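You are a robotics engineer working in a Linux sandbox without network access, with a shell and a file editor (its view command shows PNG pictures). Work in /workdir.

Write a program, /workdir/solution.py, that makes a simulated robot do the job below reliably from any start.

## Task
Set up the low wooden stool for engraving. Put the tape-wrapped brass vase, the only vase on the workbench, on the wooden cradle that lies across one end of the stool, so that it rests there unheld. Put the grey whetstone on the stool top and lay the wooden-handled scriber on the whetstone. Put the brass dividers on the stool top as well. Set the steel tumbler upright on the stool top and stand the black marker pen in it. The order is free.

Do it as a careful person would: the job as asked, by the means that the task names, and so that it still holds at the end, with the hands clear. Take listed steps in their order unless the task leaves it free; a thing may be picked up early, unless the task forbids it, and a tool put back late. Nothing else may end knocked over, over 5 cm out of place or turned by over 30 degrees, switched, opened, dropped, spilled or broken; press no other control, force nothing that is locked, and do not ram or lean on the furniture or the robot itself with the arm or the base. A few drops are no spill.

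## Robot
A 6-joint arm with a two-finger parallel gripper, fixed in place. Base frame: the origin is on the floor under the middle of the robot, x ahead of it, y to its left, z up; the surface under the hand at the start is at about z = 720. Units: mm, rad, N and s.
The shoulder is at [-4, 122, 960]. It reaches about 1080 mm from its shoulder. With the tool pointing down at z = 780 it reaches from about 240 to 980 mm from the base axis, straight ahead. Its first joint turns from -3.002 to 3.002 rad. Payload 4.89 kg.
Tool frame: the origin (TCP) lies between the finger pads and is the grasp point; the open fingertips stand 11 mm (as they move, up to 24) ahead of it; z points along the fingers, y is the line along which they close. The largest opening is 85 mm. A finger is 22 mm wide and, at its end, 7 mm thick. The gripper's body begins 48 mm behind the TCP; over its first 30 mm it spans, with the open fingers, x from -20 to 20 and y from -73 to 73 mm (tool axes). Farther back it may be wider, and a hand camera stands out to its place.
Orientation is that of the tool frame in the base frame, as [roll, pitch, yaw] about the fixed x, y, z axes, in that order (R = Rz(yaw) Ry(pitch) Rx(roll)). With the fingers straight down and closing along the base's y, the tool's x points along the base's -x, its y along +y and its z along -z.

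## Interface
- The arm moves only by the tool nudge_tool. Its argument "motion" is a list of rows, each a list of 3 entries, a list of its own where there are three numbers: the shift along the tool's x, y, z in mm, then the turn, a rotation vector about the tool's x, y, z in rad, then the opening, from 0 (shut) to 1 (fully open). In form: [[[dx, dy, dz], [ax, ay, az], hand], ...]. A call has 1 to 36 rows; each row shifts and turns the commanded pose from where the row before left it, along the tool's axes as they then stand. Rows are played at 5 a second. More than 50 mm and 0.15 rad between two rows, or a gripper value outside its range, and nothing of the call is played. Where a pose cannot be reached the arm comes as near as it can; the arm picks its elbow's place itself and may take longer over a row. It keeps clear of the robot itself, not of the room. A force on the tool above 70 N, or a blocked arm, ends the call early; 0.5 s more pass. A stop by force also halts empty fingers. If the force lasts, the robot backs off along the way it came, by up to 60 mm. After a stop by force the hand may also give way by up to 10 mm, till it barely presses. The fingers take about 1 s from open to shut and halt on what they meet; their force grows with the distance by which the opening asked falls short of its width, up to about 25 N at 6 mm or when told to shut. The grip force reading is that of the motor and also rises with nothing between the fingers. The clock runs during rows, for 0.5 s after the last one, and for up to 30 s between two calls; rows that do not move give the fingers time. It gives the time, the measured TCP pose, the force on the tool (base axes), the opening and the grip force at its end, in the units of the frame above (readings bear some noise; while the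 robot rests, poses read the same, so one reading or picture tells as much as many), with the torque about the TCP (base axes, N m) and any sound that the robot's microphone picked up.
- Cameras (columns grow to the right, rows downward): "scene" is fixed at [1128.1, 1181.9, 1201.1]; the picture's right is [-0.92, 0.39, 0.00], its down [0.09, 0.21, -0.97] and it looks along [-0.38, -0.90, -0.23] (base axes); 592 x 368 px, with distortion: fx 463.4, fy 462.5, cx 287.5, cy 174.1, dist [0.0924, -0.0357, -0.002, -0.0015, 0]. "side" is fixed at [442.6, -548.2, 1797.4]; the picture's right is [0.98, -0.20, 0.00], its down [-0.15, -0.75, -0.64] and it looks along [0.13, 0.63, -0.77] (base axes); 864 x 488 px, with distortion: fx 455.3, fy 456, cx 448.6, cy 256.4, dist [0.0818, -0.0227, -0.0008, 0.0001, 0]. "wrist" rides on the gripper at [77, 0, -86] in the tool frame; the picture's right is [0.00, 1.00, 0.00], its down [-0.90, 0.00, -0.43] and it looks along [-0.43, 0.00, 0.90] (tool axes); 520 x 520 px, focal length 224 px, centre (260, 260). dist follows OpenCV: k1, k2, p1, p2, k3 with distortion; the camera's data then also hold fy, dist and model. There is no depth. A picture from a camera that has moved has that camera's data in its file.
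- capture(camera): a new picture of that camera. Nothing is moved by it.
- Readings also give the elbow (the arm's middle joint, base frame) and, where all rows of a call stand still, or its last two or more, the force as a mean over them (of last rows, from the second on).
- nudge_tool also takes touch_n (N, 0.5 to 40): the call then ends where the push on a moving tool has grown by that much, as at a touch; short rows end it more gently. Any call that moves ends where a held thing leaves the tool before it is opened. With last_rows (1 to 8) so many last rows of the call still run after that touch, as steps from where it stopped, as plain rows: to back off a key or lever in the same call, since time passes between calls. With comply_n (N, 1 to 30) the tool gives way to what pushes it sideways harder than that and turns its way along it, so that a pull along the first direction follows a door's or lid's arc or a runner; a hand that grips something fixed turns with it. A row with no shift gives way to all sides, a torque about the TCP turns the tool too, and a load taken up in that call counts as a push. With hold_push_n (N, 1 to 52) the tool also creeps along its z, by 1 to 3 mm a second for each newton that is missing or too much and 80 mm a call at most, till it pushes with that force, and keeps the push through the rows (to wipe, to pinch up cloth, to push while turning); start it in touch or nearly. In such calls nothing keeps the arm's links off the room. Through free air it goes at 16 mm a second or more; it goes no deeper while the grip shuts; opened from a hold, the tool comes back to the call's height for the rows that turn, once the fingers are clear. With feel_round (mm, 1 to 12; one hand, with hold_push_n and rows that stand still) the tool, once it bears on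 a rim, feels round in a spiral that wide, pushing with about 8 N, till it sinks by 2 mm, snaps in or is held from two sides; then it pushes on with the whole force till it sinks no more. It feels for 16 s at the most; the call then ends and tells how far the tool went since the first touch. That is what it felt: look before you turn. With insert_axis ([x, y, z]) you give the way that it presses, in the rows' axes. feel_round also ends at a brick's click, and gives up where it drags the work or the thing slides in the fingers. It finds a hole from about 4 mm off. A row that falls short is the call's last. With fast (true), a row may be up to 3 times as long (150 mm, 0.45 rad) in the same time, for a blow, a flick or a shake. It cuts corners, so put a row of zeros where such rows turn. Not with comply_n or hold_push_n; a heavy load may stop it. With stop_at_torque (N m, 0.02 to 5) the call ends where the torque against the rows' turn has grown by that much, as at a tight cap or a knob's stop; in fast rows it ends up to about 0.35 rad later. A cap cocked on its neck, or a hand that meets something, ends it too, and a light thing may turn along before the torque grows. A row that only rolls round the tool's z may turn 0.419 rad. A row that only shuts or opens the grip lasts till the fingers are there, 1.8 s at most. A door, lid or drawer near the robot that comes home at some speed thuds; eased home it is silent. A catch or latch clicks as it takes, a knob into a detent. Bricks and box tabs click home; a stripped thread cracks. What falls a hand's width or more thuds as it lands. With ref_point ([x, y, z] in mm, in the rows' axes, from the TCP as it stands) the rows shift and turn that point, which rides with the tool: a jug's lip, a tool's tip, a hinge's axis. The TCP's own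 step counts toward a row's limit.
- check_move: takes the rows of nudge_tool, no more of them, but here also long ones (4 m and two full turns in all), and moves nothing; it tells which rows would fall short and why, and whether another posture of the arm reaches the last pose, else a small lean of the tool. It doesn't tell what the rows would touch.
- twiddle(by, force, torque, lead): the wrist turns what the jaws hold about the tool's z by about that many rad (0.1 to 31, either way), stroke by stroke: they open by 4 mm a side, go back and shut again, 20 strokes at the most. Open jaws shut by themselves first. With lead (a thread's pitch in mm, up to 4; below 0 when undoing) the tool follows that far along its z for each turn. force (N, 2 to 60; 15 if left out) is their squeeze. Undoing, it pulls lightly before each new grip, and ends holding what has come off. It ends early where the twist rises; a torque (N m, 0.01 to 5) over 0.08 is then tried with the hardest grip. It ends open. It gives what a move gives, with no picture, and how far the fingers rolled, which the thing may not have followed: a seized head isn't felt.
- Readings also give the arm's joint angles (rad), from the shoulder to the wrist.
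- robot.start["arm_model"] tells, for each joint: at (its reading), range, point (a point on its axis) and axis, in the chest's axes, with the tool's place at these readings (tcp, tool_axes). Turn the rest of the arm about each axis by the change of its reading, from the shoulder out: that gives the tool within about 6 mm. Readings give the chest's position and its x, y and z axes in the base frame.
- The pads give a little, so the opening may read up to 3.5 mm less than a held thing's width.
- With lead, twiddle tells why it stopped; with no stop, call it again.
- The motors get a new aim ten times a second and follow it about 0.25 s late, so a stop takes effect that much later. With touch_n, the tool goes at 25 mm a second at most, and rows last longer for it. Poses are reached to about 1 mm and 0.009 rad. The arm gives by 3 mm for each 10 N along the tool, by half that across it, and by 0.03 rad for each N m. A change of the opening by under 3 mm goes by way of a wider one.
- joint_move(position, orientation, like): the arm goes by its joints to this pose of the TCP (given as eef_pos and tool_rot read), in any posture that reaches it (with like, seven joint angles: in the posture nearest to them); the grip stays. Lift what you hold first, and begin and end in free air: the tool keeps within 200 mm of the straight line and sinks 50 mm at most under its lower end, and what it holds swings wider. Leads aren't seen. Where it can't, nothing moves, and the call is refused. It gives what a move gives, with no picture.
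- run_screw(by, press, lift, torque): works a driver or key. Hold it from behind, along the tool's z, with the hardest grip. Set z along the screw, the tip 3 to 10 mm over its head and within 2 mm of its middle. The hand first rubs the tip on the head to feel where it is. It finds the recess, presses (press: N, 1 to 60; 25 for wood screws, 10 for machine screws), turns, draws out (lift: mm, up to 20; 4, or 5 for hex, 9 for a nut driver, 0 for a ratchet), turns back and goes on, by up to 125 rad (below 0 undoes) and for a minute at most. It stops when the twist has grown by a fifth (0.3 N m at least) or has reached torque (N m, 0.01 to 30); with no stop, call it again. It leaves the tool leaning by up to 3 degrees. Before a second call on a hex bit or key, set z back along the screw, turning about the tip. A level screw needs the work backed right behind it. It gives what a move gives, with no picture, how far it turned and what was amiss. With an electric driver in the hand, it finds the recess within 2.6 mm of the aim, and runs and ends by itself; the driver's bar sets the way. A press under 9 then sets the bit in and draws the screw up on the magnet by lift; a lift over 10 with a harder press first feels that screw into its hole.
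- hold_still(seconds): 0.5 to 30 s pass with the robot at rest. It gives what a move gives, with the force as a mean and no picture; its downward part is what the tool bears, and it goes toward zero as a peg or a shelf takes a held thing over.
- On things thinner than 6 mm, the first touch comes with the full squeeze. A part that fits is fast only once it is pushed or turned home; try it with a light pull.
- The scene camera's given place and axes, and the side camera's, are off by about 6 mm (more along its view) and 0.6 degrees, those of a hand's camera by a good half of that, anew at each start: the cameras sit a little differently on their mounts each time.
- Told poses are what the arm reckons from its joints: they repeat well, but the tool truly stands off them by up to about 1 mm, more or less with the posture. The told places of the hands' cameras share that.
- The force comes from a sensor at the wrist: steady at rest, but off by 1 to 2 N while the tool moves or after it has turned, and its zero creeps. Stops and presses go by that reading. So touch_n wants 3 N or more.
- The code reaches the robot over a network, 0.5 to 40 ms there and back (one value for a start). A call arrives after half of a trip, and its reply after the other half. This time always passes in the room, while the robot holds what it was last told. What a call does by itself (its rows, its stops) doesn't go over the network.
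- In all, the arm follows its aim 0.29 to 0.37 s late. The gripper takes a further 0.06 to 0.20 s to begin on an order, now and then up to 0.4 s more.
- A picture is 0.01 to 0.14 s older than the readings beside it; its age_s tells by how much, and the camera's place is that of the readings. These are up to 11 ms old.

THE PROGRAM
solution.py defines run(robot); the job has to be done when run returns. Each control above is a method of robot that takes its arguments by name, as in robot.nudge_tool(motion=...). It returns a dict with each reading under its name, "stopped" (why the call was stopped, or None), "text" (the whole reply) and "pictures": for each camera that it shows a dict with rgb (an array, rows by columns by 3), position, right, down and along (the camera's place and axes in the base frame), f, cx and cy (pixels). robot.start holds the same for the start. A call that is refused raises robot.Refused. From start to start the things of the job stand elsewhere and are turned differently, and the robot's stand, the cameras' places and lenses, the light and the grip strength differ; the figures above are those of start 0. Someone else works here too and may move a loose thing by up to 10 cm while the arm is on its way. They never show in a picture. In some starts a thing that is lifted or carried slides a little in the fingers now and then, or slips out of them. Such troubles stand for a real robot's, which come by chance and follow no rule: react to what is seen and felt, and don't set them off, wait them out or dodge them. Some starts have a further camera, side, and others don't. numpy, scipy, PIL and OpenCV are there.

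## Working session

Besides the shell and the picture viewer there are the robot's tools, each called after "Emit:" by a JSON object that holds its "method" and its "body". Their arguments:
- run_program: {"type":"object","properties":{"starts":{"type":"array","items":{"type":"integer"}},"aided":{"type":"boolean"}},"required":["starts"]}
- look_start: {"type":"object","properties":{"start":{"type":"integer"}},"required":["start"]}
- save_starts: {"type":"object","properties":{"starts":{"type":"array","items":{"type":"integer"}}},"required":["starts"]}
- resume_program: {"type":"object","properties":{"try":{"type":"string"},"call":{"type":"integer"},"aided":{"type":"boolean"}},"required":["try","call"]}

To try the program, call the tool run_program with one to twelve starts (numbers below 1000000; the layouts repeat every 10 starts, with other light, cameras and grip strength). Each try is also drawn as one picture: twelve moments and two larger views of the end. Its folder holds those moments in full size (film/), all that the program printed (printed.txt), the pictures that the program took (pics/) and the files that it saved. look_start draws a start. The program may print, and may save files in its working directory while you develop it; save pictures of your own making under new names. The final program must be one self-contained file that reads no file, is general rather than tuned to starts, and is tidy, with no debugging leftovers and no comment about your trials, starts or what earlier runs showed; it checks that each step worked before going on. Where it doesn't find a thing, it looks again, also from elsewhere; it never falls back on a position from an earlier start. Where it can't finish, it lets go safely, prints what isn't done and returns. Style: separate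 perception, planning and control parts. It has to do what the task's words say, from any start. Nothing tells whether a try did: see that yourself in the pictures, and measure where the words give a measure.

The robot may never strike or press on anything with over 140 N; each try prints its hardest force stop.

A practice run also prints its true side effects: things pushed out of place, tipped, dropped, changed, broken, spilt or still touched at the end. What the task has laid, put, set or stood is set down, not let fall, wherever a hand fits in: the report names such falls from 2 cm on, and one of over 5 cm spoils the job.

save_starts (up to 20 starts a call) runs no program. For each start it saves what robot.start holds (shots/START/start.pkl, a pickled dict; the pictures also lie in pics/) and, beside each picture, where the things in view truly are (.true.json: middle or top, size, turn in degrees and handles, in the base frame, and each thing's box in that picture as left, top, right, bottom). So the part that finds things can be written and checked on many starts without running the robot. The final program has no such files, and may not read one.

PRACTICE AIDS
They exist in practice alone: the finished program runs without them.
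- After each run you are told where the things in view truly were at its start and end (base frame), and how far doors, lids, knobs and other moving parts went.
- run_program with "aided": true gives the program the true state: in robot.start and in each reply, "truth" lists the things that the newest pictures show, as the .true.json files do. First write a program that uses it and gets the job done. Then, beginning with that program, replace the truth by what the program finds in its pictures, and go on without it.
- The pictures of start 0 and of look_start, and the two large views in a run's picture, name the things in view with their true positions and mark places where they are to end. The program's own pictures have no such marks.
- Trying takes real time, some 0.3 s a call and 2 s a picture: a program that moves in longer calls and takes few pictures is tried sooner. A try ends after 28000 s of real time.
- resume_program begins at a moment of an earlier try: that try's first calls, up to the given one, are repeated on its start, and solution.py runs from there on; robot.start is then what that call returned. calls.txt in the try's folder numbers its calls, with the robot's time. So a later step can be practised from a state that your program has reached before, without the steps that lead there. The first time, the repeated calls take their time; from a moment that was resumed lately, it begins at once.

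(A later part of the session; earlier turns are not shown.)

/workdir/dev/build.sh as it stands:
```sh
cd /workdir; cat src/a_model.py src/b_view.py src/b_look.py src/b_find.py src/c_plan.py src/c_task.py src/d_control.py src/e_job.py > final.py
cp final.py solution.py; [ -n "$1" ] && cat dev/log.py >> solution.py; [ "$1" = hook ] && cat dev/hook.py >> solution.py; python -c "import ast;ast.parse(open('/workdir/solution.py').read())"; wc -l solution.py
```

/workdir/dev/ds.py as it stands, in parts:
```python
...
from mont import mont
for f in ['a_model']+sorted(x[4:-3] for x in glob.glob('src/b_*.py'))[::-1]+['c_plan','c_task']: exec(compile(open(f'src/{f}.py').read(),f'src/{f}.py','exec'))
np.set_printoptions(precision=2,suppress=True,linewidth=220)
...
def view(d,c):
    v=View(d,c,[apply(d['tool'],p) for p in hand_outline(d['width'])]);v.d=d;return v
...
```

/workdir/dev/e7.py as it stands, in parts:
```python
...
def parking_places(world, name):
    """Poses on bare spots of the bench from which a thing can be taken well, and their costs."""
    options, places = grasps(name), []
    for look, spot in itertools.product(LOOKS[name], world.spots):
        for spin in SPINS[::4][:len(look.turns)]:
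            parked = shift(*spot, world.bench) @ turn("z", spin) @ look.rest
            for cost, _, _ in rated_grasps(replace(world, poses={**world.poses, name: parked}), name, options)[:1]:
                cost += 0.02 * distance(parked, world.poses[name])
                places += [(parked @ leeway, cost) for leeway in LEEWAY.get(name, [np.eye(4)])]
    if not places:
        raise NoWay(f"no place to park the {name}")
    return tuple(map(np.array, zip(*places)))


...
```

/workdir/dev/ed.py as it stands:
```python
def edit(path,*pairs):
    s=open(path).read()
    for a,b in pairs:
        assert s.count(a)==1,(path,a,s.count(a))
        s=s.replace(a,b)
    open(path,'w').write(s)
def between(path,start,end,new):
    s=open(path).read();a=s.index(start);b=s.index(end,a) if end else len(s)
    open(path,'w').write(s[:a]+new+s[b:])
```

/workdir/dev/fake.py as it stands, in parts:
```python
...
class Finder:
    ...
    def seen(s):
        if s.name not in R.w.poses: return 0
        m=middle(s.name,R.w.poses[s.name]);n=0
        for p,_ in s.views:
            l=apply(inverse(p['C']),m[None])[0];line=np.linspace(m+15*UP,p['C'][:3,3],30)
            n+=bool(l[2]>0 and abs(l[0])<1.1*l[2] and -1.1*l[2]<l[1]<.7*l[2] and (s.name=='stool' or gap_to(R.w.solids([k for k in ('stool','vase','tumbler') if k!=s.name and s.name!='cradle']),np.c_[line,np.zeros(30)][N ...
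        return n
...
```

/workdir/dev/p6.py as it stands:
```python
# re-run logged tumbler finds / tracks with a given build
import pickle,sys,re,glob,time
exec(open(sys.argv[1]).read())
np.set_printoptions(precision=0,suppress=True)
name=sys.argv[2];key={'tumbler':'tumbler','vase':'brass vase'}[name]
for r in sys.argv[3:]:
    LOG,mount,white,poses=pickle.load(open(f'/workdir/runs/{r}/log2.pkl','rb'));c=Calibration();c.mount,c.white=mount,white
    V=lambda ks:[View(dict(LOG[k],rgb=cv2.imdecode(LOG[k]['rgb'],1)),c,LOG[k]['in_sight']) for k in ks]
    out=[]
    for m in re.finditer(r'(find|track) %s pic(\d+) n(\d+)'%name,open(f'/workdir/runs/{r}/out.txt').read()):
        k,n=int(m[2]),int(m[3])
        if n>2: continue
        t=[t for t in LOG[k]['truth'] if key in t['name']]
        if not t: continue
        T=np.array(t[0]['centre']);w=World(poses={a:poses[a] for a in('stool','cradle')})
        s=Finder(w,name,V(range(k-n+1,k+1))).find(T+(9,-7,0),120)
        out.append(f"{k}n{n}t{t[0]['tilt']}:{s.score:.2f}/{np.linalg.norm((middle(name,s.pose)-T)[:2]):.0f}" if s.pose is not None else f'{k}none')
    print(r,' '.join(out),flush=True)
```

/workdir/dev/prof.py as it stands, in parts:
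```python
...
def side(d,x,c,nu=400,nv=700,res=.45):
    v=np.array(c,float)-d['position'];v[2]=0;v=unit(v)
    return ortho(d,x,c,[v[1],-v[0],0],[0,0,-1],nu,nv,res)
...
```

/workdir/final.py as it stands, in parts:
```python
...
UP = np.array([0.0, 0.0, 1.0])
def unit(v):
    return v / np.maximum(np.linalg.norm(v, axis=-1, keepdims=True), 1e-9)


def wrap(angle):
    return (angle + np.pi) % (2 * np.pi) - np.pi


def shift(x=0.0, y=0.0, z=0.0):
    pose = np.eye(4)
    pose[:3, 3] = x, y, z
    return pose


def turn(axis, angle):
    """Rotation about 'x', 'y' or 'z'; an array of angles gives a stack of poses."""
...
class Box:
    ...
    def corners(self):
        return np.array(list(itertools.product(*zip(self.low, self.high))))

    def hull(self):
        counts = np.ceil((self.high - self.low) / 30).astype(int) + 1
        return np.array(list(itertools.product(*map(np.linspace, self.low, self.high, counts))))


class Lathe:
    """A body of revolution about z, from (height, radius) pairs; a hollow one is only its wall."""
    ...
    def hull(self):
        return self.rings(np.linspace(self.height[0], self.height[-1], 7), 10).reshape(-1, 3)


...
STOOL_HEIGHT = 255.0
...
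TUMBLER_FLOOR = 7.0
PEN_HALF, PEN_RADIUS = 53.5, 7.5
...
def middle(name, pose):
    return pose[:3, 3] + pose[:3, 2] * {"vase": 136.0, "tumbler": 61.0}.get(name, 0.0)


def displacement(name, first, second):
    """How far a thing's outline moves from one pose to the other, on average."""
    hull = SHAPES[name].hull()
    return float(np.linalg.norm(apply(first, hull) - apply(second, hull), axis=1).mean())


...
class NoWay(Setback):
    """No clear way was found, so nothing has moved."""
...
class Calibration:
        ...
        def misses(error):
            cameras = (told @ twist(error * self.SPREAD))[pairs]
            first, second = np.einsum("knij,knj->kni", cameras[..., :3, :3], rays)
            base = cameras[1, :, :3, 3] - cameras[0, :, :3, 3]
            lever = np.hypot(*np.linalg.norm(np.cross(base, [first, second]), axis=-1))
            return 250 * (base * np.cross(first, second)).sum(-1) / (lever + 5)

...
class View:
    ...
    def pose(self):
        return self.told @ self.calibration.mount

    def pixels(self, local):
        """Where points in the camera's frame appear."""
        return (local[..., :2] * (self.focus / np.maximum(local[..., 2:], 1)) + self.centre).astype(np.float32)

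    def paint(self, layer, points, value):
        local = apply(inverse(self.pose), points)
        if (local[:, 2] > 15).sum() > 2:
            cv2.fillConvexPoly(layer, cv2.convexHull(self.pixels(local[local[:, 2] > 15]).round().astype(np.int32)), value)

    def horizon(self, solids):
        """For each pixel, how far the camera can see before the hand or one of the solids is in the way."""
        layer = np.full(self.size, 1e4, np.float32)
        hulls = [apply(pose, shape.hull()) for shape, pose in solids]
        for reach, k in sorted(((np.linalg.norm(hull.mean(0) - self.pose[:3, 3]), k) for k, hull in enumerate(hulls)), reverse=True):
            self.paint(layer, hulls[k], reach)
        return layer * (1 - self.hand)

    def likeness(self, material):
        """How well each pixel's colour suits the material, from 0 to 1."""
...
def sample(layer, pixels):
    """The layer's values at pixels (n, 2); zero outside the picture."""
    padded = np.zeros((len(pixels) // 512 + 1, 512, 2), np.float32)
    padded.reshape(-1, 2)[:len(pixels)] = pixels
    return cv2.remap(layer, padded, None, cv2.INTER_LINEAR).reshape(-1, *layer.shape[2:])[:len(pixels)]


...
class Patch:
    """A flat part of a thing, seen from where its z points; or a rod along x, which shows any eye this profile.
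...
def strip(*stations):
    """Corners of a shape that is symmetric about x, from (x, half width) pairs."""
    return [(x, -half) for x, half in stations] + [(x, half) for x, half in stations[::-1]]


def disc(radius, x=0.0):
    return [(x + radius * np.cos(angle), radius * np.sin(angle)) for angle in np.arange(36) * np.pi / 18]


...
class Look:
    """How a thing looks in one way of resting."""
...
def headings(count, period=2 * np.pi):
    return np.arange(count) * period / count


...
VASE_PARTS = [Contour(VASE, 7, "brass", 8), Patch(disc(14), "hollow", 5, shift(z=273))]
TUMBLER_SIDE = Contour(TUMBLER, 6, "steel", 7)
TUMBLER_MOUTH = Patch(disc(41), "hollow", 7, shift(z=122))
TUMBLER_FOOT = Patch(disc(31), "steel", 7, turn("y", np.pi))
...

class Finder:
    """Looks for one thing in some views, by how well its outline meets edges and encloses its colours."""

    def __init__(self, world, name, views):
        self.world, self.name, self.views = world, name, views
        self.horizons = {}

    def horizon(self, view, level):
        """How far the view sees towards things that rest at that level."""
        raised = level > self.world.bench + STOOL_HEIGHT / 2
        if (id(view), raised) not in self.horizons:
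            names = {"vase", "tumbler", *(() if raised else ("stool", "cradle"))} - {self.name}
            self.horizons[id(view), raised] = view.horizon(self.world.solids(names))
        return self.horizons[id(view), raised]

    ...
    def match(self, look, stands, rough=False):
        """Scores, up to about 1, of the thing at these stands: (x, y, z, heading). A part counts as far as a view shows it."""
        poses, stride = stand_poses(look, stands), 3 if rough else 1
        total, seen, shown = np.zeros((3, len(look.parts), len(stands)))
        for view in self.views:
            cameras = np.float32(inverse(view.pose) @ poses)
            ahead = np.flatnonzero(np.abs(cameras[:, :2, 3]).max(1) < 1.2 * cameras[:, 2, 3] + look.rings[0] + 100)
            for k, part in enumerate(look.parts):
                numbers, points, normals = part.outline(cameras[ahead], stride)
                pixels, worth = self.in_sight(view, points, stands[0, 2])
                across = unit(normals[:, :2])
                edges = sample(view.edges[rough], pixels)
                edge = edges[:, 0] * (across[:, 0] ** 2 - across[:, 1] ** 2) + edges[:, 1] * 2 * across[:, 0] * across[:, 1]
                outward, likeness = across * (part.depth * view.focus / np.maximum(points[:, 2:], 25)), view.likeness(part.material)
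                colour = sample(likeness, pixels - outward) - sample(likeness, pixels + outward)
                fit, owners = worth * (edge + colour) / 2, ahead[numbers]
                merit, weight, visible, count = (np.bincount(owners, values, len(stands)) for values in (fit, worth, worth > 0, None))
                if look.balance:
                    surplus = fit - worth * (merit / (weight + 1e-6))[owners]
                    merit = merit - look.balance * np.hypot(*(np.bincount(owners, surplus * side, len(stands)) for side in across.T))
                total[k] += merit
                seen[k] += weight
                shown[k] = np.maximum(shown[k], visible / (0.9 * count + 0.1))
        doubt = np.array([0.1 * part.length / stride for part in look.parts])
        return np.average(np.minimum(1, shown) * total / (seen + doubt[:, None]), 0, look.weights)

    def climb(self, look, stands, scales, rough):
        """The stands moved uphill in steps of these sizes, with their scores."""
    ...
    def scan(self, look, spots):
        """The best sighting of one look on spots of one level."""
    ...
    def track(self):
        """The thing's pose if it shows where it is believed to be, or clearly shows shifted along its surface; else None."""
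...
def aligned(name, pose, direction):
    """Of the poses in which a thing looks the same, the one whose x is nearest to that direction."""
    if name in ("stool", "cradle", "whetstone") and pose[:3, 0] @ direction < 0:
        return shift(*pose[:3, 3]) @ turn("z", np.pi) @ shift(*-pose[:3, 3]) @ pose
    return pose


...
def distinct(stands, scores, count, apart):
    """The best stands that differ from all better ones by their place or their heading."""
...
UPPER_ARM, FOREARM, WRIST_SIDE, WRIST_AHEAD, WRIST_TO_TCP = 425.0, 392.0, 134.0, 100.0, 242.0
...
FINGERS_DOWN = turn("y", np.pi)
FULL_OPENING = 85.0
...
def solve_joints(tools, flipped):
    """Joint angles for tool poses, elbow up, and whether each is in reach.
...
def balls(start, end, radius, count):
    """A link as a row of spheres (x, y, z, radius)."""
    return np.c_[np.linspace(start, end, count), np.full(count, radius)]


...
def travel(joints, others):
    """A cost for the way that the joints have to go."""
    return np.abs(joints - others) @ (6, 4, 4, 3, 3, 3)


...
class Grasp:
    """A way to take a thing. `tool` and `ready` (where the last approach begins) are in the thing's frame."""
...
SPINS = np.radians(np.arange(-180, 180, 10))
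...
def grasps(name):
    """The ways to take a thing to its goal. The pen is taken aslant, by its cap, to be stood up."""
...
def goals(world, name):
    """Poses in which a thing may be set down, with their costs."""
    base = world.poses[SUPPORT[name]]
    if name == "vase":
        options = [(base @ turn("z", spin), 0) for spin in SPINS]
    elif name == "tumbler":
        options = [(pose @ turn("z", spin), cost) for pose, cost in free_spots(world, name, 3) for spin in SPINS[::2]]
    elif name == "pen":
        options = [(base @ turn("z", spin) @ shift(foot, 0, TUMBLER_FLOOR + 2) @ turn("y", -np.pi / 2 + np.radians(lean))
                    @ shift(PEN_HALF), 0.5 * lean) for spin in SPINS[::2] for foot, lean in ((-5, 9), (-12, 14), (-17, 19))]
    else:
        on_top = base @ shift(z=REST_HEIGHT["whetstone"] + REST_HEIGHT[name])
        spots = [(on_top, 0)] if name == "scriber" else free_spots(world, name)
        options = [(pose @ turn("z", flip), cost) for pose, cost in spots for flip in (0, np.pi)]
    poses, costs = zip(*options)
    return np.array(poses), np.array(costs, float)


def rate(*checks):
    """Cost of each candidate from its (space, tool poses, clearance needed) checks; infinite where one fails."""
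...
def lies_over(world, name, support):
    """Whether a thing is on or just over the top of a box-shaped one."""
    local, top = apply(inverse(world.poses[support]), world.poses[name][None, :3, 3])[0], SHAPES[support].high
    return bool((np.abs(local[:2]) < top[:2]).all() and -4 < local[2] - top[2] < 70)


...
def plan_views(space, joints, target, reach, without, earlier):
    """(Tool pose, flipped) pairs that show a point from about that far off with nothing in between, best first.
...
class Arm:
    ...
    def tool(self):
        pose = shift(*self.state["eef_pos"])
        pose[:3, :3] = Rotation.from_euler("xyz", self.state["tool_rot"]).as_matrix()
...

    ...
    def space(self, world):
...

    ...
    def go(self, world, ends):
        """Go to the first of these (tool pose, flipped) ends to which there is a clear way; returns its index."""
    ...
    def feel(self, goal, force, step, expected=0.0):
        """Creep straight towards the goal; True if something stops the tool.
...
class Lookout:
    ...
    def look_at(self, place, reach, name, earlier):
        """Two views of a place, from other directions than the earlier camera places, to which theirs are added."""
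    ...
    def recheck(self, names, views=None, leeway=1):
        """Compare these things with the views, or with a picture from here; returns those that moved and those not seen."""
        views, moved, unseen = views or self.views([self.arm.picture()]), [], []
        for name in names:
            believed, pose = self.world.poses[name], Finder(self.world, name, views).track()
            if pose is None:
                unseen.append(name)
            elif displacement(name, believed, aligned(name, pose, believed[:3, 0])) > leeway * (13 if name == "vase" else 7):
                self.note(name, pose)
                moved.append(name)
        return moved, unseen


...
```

```bash
cd /workdir && bash dev/build.sh && cp final.py /tmp/before.py && grep -n '.\{121,\}' src/*.py | sed 's/^src\///' | sed -E 's/:( +)/:\1/' 
```

```text
1728 solution.py
a_model.py:125:VASE = Lathe([(0, 55.5), (7, 53), (15, 48), (28, 30), (42, 22), (55, 16), (70, 13.5), (100, 13.5), (112, 20.5), (130, 36.5),
a_model.py:126:              (145, 48), (160, 55), (175, 60), (190, 59), (205, 56), (228, 45.5), (238, 34), (250, 25), (260, 17), (273, 18.5)])
a_model.py:143:STOOL_PARTS = [Box((-225, 225), (-116.5, 116.5), (-27, 0)), Box((-194, 194), (-100, 100), (-74, -27)),  # top, aprons, legs
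b_find.py:29:        return pixels, ((sample(self.horizon(view, level), pixels) > reach) & (points[:, 2] > 25)) * np.minimum(1, (300 / reach) ** 2)
b_find.py:45:        """Scores, up to about 1, of the thing at these stands: (x, y, z, heading). A part counts as far as a view shows it."""
b_find.py:56:                edge = edges[:, 0] * (across[:, 0] ** 2 - across[:, 1] ** 2) + edges[:, 1] * 2 * across[:, 0] * across[:, 1]
b_find.py:57:                outward, likeness = across * (part.depth * view.focus / np.maximum(points[:, 2:], 25)), view.likeness(part.material)
b_find.py:60:                merit, weight, visible, count = (np.bincount(owners, values, len(stands)) for values in (fit, worth, worth > 0, None))
b_find.py:63:                    merit = merit - look.balance * np.hypot(*(np.bincount(owners, surplus * side, len(stands)) for side in across.T))
b_find.py:73:        moves = np.array([(x, y, 0, by / lever) for x, y, by in itertools.product((0, -1, 1), repeat=3) if len(look.turns) > 1 or not by])
b_find.py:92:            stands, scores = self.climb(look, distinct(stands, self.match(look, stands), 4, 4), (2, 1.5, 1), rough=False)
b_find.py:116:        """The thing's pose if it shows where it is believed to be, or clearly shows shifted along its surface; else None."""
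b_find.py:121:        near, far = (self.scan(look, spots[spots[:, 2] == level]) for spots in (self.spots(look, spot, r) for r in (12, 140)))
b_find.py:152:        stands = stands[(np.hypot(*(stands - stands[0])[:, :2].T) > apart) | (np.abs(wrap(stands[:, 3] - stands[0, 3])) > 0.6)]
b_find.py:159:    for support in {"stool": (), "cradle": ("stool",), "scriber": ("stool", "cradle", "whetstone")}.get(name, ("stool", "cradle")):
b_find.py:163:            covered = (np.abs(local) <= np.maximum(shape.high, 1)).all(1) & (spots[:, 2] > pose[2, 3] - STOOL_HEIGHT / 2)
b_find.py:191:            boxes.append((Box((-x, x), (-y, y), (world.bench, lump[:, 2].max() + cell)), shift(*centre) @ turn("z", np.radians(angle))))
b_look.py:66:        onward = points[chosen] + np.float32([30, 60, 95, 135, 175])[:, None, None] * unit(eyes[numbers] - points[chosen])
b_look.py:111:                 Patch(strip((15, 2), (50, 2)), "steel", 2, rod=True), Patch(strip((51, 2), (64, 1)), "bright", 2, rod=True)]
b_look.py:113:                  Patch(strip((-87, 10), (-48, 9.5)), "steel", 4, shift(z=2)), Patch(disc(12, -99), "steel", 4, shift(z=3))]
b_look.py:114:PEN_PARTS = [Patch(strip((-53, 6.3), (6, 6.8)), "black", 4, rod=True), Patch(strip((6, 7), (17, 7)), "gilt", 4, rod=True),
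b_look.py:120:             Look(shift(-170, 0, 55) @ turn("y", np.pi / 2 - 0.024), VASE_PARTS, (4, 1), (59, 30, 100), 12, headings(30))],
b_look.py:122:                Look(shift(-61, 0, 31.4) @ turn("y", np.pi / 2 - 0.079), [TUMBLER_SIDE, TUMBLER_MOUTH], (6, 1), (36, 24, 90), 9,
b_view.py:20:    """How the hand camera truly sits on its mount, and the tones in which it shows white; both learned from its pictures."""
b_view.py:35:        self.bright.append(tones[(tones[:, 0] >= np.percentile(tones[:, 0], 60)) & (rgb[::4, ::4].max(-1).ravel() < 245)])
b_view.py:36:        spots, codes = cv2.SIFT_create(1200, contrastThreshold=0.02).detectAndCompute(cv2.cvtColor(rgb, cv2.COLOR_RGB2GRAY), None)
b_view.py:67:            error = least_squares(lambda x: np.r_[misses(x)[likely], 0.5 * x], error, loss="cauchy", f_scale=scale, ftol=1e-5).x
b_view.py:108:            cv2.fillConvexPoly(layer, cv2.convexHull(self.pixels(local[local[:, 2] > 15]).round().astype(np.int32)), value)
b_view.py:114:        for reach, k in sorted(((np.linalg.norm(hull.mean(0) - self.pose[:3, 3]), k) for k, hull in enumerate(hulls)), reverse=True):
c_plan.py:75:    links = np.r_[Box((-18, 18), (side + 1, side + 26), (tip - 60, tip - 40)).corners(), Box((-18, 18), (15, 75), (-90, -64)).corners()]
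c_plan.py:79:UPPER_ARM_BALLS = np.vstack([balls((0, 138, 0), (0, 138, UPPER_ARM), 56, 8), balls((0, 0, UPPER_ARM), (0, 70, UPPER_ARM), 60, 2)])
c_plan.py:81:WRIST_BALLS = np.vstack([balls((0, -20, 0), (0, 100, 0), 44, 4), balls((-20, WRIST_SIDE, 0), (70, WRIST_SIDE, 0), 44, 3)])
c_plan.py:116:        """The hold as the opening shows it. A vase that has sunk onto the fingers hangs with its foot swung towards the palm."""
c_plan.py:217:    """Ways from a pose into the open, as lists of poses: straight up or, from under something, first back and then up."""
c_plan.py:273:    pan, lift, bend = np.array(list(itertools.product(np.arange(-1.2, 1.3, 0.2), (-0.1, 0.15, 0.4), (1.0, 1.3, 1.6, 1.9)))).T
c_plan.py:286:    cost = travel(solve_joints(start, space.flipped)[0], swings[:, 0]) + travel(swings[:, -1], solve_joints(goal, flipped)[0])
c_task.py:25:    """The tool at a round thing's axis, pointing along x and down by dip degrees, with the axis that deep in the hand."""
c_task.py:26:    return shift(z=height) @ turn("y", np.radians(dip - 90)) @ turn("z", np.pi * camera_up) @ FINGERS_DOWN @ shift(z=depth)
c_task.py:34:        yield Grasp(turn("z", spin) @ hand, turn("z", spin) @ shift(-95, 0, 20) @ hand, 66, width, 66, cost, sideways=True)
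c_task.py:41:        yield Grasp(turn("z", spin) @ hand, turn("z", spin) @ shift(-85, 0, 25) @ hand, FULL_OPENING, 70, FULL_OPENING, dip - 15,
c_task.py:79:    places = {"whetstone": (0, -14, 14, -28, 28), "scriber": (-14, -26, -2, -40, -54), "dividers": (-22, -8, -40, -60, 12)}[name]
c_task.py:94:    return [Grasp(turn("z", spin) @ hand, turn("z", spin) @ hand @ shift(z=-85), opening, width, opening, cost, sideways=True)
c_task.py:130:        options = [(base @ turn("z", spin) @ shift(foot, 0, TUMBLER_FLOOR + 2) @ turn("y", -np.pi / 2 + np.radians(lean))
c_task.py:131:                    @ shift(PEN_HALF), 0.5 * lean) for spin in SPINS[::2] for foot, lean in ((-5, 9), (-12, 14), (-17, 19))]
c_task.py:153:HOVER = {"pen": 135.0, "vase": 60.0, "tumbler": 70.0}  # how far over its goal a thing arrives, if not by the usual height
c_task.py:187:    under = [n for n in ("stool", "cradle", "whetstone") if n != name and n in world.poses and lies_over(world, name, n)]
c_task.py:190:    for flipped, opening in itertools.product((False, True)[:1 + (name in ("vase", "tumbler"))], {g.opening for g in options}):
c_task.py:198:            cost += 50 * ((tools[:, :3, 2] @ tool[:3, 2] > 0.9) & (np.linalg.norm(tools[:, :3, 3] - tool[:3, 3], axis=1) < 30))
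c_task.py:204:LEEWAY = {"vase": turn("z", SPINS), "tumbler": turn("z", SPINS), "whetstone": [np.eye(4), shift(z=15) @ turn("x", np.pi / 4)]}
c_task.py:208:    """Poses on bare spots of the bench from which a thing can be taken well, and their costs; its usual way of resting is best."""
c_task.py:210:    for (rank, look), spot in itertools.product(enumerate(LOOKS[name]), [*world.spots, middle(name, world.poses[name])[:2]]):
c_task.py:222:    """The best of the takes that can be got to and let the thing be carried to a place, as (grasp, flipped); or None."""
c_task.py:306:    cameras = shift(*target) @ turn("z", options[:, 0]) @ turn("y", -options[:, 1]) @ FINGERS_DOWN @ turn("z", np.pi / 2)
c_task.py:316:        cost = preference + rate((replace(space, flipped=flipped), tools, 20)) + travel(joints, solve_joints(tools, flipped)[0])
c_task.py:323:    options = np.array([shift(z=rise) @ tool @ shift(z=-back) for rise, back in ((0, 0), (60, 0), (0, 60), (40, 40), (20, 80))])
e_job.py:40:            self.arm.go(self.world, plan_views(self.arm.space(self.world), self.arm.joints, place, reach, (name,), earlier))
e_job.py:104:        """Compare these things with the views, or with a picture from here; returns those that moved and those not seen."""
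e_job.py:110:            elif displacement(name, believed, aligned(name, pose, believed[:3, 0])) > leeway * (13 if name == "vase" else 7):
e_job.py:173:            views = self.lookout.look_at(apply(self.world.poses["stool"], np.array([[0.0, 0, 60]]))[0], 340, "stool", [])
e_job.py:258:        touched = self.arm.feel(shift(z=25) @ place.there, 4, 5) or self.arm.feel(shift(z=-12) @ place.there, 3, 2, expected=17)
```

```bash
cd /workdir && export OMP_NUM_THREADS=1 OPENBLAS_NUM_THREADS=1 && cat > dev/e12.py <<'EOF'
# replace whole lines by number (bottom up)
R={}
def L(f,n,new,count=1): R.setdefault(f,[]).append((n,count,new))
L('a_model',125,'''VASE = Lathe([(0, 55.5), (7, 53), (15, 48), (28, 30), (42, 22), (55, 16), (70, 13.5), (100, 13.5), (112, 20.5),
              (130, 36.5), (145, 48), (160, 55), (175, 60), (190, 59), (205, 56), (228, 45.5), (238, 34), (250, 25),
              (260, 17), (273, 18.5)])''',2)
L('a_model',143,'''STOOL_PARTS = [Box((-225, 225), (-116.5, 116.5), (-27, 0)),            # top
               Box((-194, 194), (-100, 100), (-74, -27)),              # aprons
               Box((-194, -148), (-100, 100), (-STOOL_HEIGHT, -74)),   # pairs of legs
               Box((148, 194), (-100, 100), (-STOOL_HEIGHT, -74))]''',2)
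L('b_find',29,'''        visible = (sample(self.horizon(view, level), pixels) > reach) & (points[:, 2] > 25)
        return pixels, visible * np.minimum(1, (300 / reach) ** 2)''')
L('b_find',45,'''        """Scores, up to about 1, for these stands (x, y, z, heading). A part counts as far as a view shows it."""''')
L('b_find',54,'''                across = unit(normals[:, :2])
                fit, owners = worth * part_fit(view, part, pixels, across, points[:, 2:], rough), ahead[numbers]
                merit, weight, visible, count = (np.bincount(owners, values, len(stands))
                                                 for values in (fit, worth, worth > 0, None))
                if look.balance:
                    surplus = fit - worth * (merit / (weight + 1e-6))[owners]
                    lopsided = np.hypot(*(np.bincount(owners, surplus * side, len(stands)) for side in across.T))
                    merit = merit - look.balance * lopsided''',10)
L('b_find',73,'''        steps, turns = (0, -1, 1), (0, -1, 1) if len(look.turns) > 1 else (0,)
        moves = np.array([(x, y, 0, by / lever) for x, y, by in itertools.product(steps, steps, turns)])''')
L('b_find',92,'''            stands = distinct(stands, self.match(look, stands), 4, 4)
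            stands, scores = self.climb(look, stands, (2, 1.5, 1), rough=False)''')
L('b_find',116,'''        """The thing's pose if it shows where it is believed to be, or clearly shows close by; else None."""''')
L('b_find',121,'''        grids = (self.spots(look, spot, radius) for radius in (12, 140))
        near, far = (self.scan(look, spots[spots[:, 2] == level]) for spots in grids)''')
L('b_find',152,'''        off = stands - stands[0]
        stands = stands[(np.hypot(off[:, 0], off[:, 1]) > apart) | (np.abs(wrap(off[:, 3])) > 0.6)]''')
L('b_find',159,'''    supports = {"stool": (), "cradle": ("stool",), "scriber": ("stool", "cradle", "whetstone")}
    for support in supports.get(name, ("stool", "cradle")):''')
L('b_find',163,'''            over = (np.abs(local) <= np.maximum(shape.high, 1)).all(1)
            covered = over & (spots[:, 2] > pose[2, 3] - STOOL_HEIGHT / 2)''')
L('b_find',191,'''            box = Box((-x, x), (-y, y), (world.bench, lump[:, 2].max() + cell))
            boxes.append((box, shift(*centre) @ turn("z", np.radians(angle))))''')
L('b_look',66,'''        sight = unit(eyes[numbers] - points[chosen])
        onward = points[chosen] + np.float32([30, 60, 95, 135, 175])[:, None, None] * sight''')
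L('b_look',111,'''                 Patch(strip((15, 2), (50, 2)), "steel", 2, rod=True),
                 Patch(strip((51, 2), (64, 1)), "bright", 2, rod=True)]''')
L('b_look',113,'''                  Patch(strip((-87, 10), (-48, 9.5)), "steel", 4, shift(z=2)),
                  Patch(disc(12, -99), "steel", 4, shift(z=3))]''')
L('b_look',114,'''PEN_PARTS = [Patch(strip((-53, 6.3), (6, 6.8)), "black", 4, rod=True),
             Patch(strip((6, 7), (17, 7)), "gilt", 4, rod=True),''')
L('b_look',116,'''VASE_LYING = shift(-170, 0, 55) @ turn("y", np.pi / 2 - 0.024)
TUMBLER_LYING = shift(-61, 0, 31.4) @ turn("y", np.pi / 2 - 0.079)
TUMBLER_INVERTED = shift(z=122) @ turn("y", np.pi)
LOOKS = {''')
L('b_look',120,'''             Look(VASE_LYING, VASE_PARTS, (4, 1), (59, 30, 100), 12, headings(30))],''')
L('b_look',122,'''                Look(TUMBLER_LYING, [TUMBLER_SIDE, TUMBLER_MOUTH], (6, 1), (36, 24, 90), 9, headings(24), 0.7),
                Look(TUMBLER_INVERTED, [TUMBLER_SIDE, TUMBLER_FOOT], (1, 1), (70, 24, 75), 6, headings(1), 0.5)],''',4)
L('b_view',20,'''    """How the hand camera truly sits on its mount, and the tones in which it shows white; learned from its pictures."""''')
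L('b_view',35,'''        unclipped = rgb[::4, ::4].max(-1).ravel() < 245
        self.bright.append(tones[(tones[:, 0] >= np.percentile(tones[:, 0], 60)) & unclipped])
        grey = cv2.cvtColor(rgb, cv2.COLOR_RGB2GRAY)
        spots, codes = cv2.SIFT_create(1200, contrastThreshold=0.02).detectAndCompute(grey, None)''',2)
L('b_view',67,'''            error = least_squares(lambda x: np.r_[misses(x)[likely], 0.5 * x], error,
                                  loss="cauchy", f_scale=scale, ftol=1e-5).x''')
L('b_view',108,'''            corners = self.pixels(local[local[:, 2] > 15]).round().astype(np.int32)
            cv2.fillConvexPoly(layer, cv2.convexHull(corners), value)''')
L('b_view',114,'''        reaches = [np.linalg.norm(hull.mean(0) - self.pose[:3, 3]) for hull in hulls]
        for k in np.argsort(reaches)[::-1]:
            self.paint(layer, hulls[k], reaches[k])''',2)
L('c_plan',75,'''    links = np.r_[Box((-18, 18), (side + 1, side + 26), (tip - 60, tip - 40)).corners(),
                  Box((-18, 18), (15, 75), (-90, -64)).corners()]''')
L('c_plan',79,'''UPPER_ARM_BALLS = np.vstack([balls((0, 138, 0), (0, 138, UPPER_ARM), 56, 8),
                             balls((0, 0, UPPER_ARM), (0, 70, UPPER_ARM), 60, 2)])''')
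L('c_plan',81,'''WRIST_BALLS = np.vstack([balls((0, -20, 0), (0, 100, 0), 44, 4),
                         balls((-20, WRIST_SIDE, 0), (70, WRIST_SIDE, 0), 44, 3)])''')
L('c_plan',116,'''        """The hold as the opening shows it: a vase that has sunk onto the fingers swings its foot towards the palm."""''')
L('c_plan',217,'''    """Ways from a pose into the open, as lists of poses: straight up or, from under something, back and then up."""''')
L('c_plan',273,'''    places = itertools.product(np.arange(-1.2, 1.3, 0.2), (-0.1, 0.15, 0.4), (1.0, 1.3, 1.6, 1.9))
    pan, lift, bend = np.array(list(places)).T''')
L('c_plan',286,'''    first, last = solve_joints(start, space.flipped)[0], solve_joints(goal, flipped)[0]
    cost = travel(first, swings[:, 0]) + travel(swings[:, -1], last) + 0.02 * ends[:, 0, 2, 3]''',2)
L('c_task',25,'''    """The tool at a round thing's axis, pointing along x and down by dip degrees, the axis that deep in the hand."""
    pointing = turn("y", np.radians(dip - 90)) @ turn("z", np.pi * camera_up) @ FINGERS_DOWN
    return shift(z=height) @ pointing @ shift(z=depth)''',2)
L('c_task',34,'''        tool, ready = turn("z", spin) @ [hand, shift(-95, 0, 20) @ hand]
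        yield Grasp(tool, ready, 66, width, 66, cost, sideways=True)''')
L('c_task',41,'''        tool, ready = turn("z", spin) @ [hand, shift(-85, 0, 25) @ hand]
        yield Grasp(tool, ready, FULL_OPENING, 70, FULL_OPENING, dip - 15, sideways=True)''',2)
L('c_task',79,'''    places = {"whetstone": (0, -14, 14, -28, 28), "scriber": (-14, -26, -2, -40, -54),
              "dividers": (-22, -8, -40, -60, 12)}[name]''')
L('c_task',94,'''    return [Grasp(*(turn("z", spin) @ [hand, hand @ shift(z=-85)]), opening, width, opening, cost, sideways=True)''')
L('c_task',130,'''        stances = [(shift(foot, 0, TUMBLER_FLOOR + 2) @ turn("y", np.radians(lean - 90)) @ shift(PEN_HALF), 0.5 * lean)
                   for foot, lean in ((-5, 9), (-12, 14), (-17, 19))]
        options = [(base @ turn("z", spin) @ stance, cost) for spin in SPINS[::2] for stance, cost in stances]''',2)
L('c_task',153,'''HOVER = {"pen": 135.0, "vase": 60.0, "tumbler": 70.0}  # how far over its goal a thing arrives''')
L('c_task',187,'''    under = [n for n in world.poses if n in ("stool", "cradle", "whetstone") and lies_over(world, name, n)]''')
L('c_task',190,'''    postures = (False, True) if name in ("vase", "tumbler") else (False,)
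    for flipped, opening in itertools.product(postures, {grasp.opening for grasp in options}):''')
L('c_task',198,'''            close = np.linalg.norm(tools[:, :3, 3] - tool[:3, 3], axis=1) < 30
            cost += 50 * (close & (tools[:, :3, 2] @ tool[:3, 2] > 0.9))''')
L('c_task',204,'''LEEWAY = {"vase": turn("z", SPINS), "tumbler": turn("z", SPINS),
          "whetstone": [np.eye(4), shift(z=15) @ turn("x", np.pi / 4)]}''')
L('c_task',208,'''    """Poses on bare spots of the bench from which a thing can be taken well, and their costs."""
    options, spots, places = grasps(name), [*world.spots, middle(name, world.poses[name])[:2]], []
    for (rank, look), spot in itertools.product(enumerate(LOOKS[name]), spots):''',3)
L('c_task',222,'''    """The best take that can be got to and lets the thing be carried to a place, as (grasp, flipped); or None."""''')
L('c_task',306,'''    cameras = turn("z", options[:, 0]) @ turn("y", -options[:, 1]) @ FINGERS_DOWN @ turn("z", np.pi / 2)
    cameras[:, :3, 3] = target - reach * options[:, 2:] * cameras[:, :3, 2]''',2)
L('c_task',316,'''        cost = preference + rate((replace(space, flipped=flipped), tools, 20))
        cost += travel(joints, solve_joints(tools, flipped)[0])''')
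L('c_task',323,'''    steps = ((0, 0), (60, 0), (0, 60), (40, 40), (20, 80))
    options = np.array([shift(z=rise) @ tool @ shift(z=-back) for rise, back in steps])''')
L('e_job',40,'''            poses = plan_views(self.arm.space(self.world), self.arm.joints, place, reach, (name,), earlier)
            self.arm.go(self.world, poses)''')
L('e_job',104,'''        """Compare these things with the views, or a picture from here; returns those that moved and those not seen."""''')
L('e_job',107,'''            believed, pose = self.world.poses[name], Finder(self.world, name, views).track()
            tolerance = leeway * (13 if name == "vase" else 7)
            if pose is None:
                unseen.append(name)
            elif displacement(name, believed, aligned(name, pose, believed[:3, 0])) > tolerance:''',4)
L('e_job',173,'''            views = self.lookout.look_at(self.world.poses["stool"][:3, 3] + 60 * UP, 340, "stool", [])''')
L('e_job',258,'''        touched = (self.arm.feel(shift(z=25) @ place.there, 4, 5)
                   or self.arm.feel(shift(z=-12) @ place.there, 3, 2, expected=17))''')
for f,items in R.items():
    p=f'src/{f}.py';lines=open(p).read().split('\n')
    for n,c,new in sorted(items,reverse=True): lines[n-1:n-1+c]=new.split('\n')
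    open(p,'w').write('\n'.join(lines))
from ed import *
edit('src/b_find.py',('''class Finder:''','''def part_fit(view, part, pixels, across, ranges, rough):
    """At each pixel of a part's outline: how well an edge runs along it, with the part's colour on its inner side."""
    edges, likeness, (x, y) = sample(view.edges[rough], pixels), view.likeness(part.material), across.T
    edge = edges[:, 0] * (x ** 2 - y ** 2) + edges[:, 1] * 2 * x * y
    outward = across * (part.depth * view.focus / np.maximum(ranges, 25))
    colour = sample(likeness, pixels - outward) - sample(likeness, pixels + outward)
    return (edge + colour) / 2


class Finder:'''))
EOF
cp -r src /tmp/src_bak; PYTHONPATH=dev python dev/e12.py && bash dev/build.sh log && grep -n '.\{121,\}' src/*.py; diff /tmp/before.py final.py | grep '^<' | awk 'length<=122' | cut -c1-130
```

```text
1842 solution.py
<                Box((-194, -148), (-100, 100), (-STOOL_HEIGHT, -74)), Box((148, 194), (-100, 100), (-STOOL_HEIGHT, -74))]
<             self.paint(layer, hulls[k], reach)
<                      headings(24), balance=0.7),
<                 Look(shift(z=122) @ turn("y", np.pi), [TUMBLER_SIDE, TUMBLER_FOOT], (1, 1), (70, 24, 75), 6,
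<                      headings(1), balance=0.5)],
<                 edges = sample(view.edges[rough], pixels)
<                 colour = sample(likeness, pixels - outward) - sample(likeness, pixels + outward)
<                 fit, owners = worth * (edge + colour) / 2, ahead[numbers]
<     cost += 0.02 * ends[:, 0, 2, 3]
<                     sideways=True)
<     options, places = grasps(name), []
<     cameras[:, :3, 3] -= reach * options[:, 2:] * cameras[:, :3, 2]
```

```bash
cd /workdir && export OMP_NUM_THREADS=1 OPENBLAS_NUM_THREADS=1 && cat > dev/e13.py <<'EOF'
from ed import *
edit('src/c_task.py',('''    poses, costs = zip(*options)
''','''    if not options:
        raise NoWay(f"no free place for the {name} on the stool")
    poses, costs = zip(*options)
'''))
EOF
PYTHONPATH=dev python dev/e13.py && bash dev/build.sh log && cp final.py /tmp/f0.py && (python dev/fake.py /tmp/before.py 0 8 > /tmp/a.txt; python dev/p6.py /tmp/before.py tumbler 024_start32 024_start41 >> /tmp/a.txt;python dev/p6.py /tmp/before.py vase 024_start32 024_start41 >> /tmp/a.txt) & (cd /workdir; sleep 3; python dev/fake.py /tmp/f0.py 0 8 > /tmp/b.txt; python dev/p6.py /tmp/f0.py tumbler 024_start32 024_start41 >> /tmp/b.txt; python dev/p6.py /tmp/f0.py vase 024_start32 024_start41 >> /tmp/b.txt); wait; diff <(sed -E 's/ [0-9]+s t/ t/' /tmp/a.txt) <(sed -E 's/ [0-9]+s t/ t/' /tmp/b.txt) && echo same; wc -l /tmp/a.txt /tmp/b.txt; tail -2 /tmp/b.txt
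```

```text
1844 solution.py
same
  12 /tmp/a.txt
  12 /tmp/b.txt
  24 total
024_start32 14n2t0:0.39/3 15n1t0:0.40/5 17n2t0:0.51/2 62n2t0:0.45/4
024_start41 14n2t0:0.41/1 15n1t0:0.44/1 17n2t0:0.53/2 55n2t0:0.38/1
```

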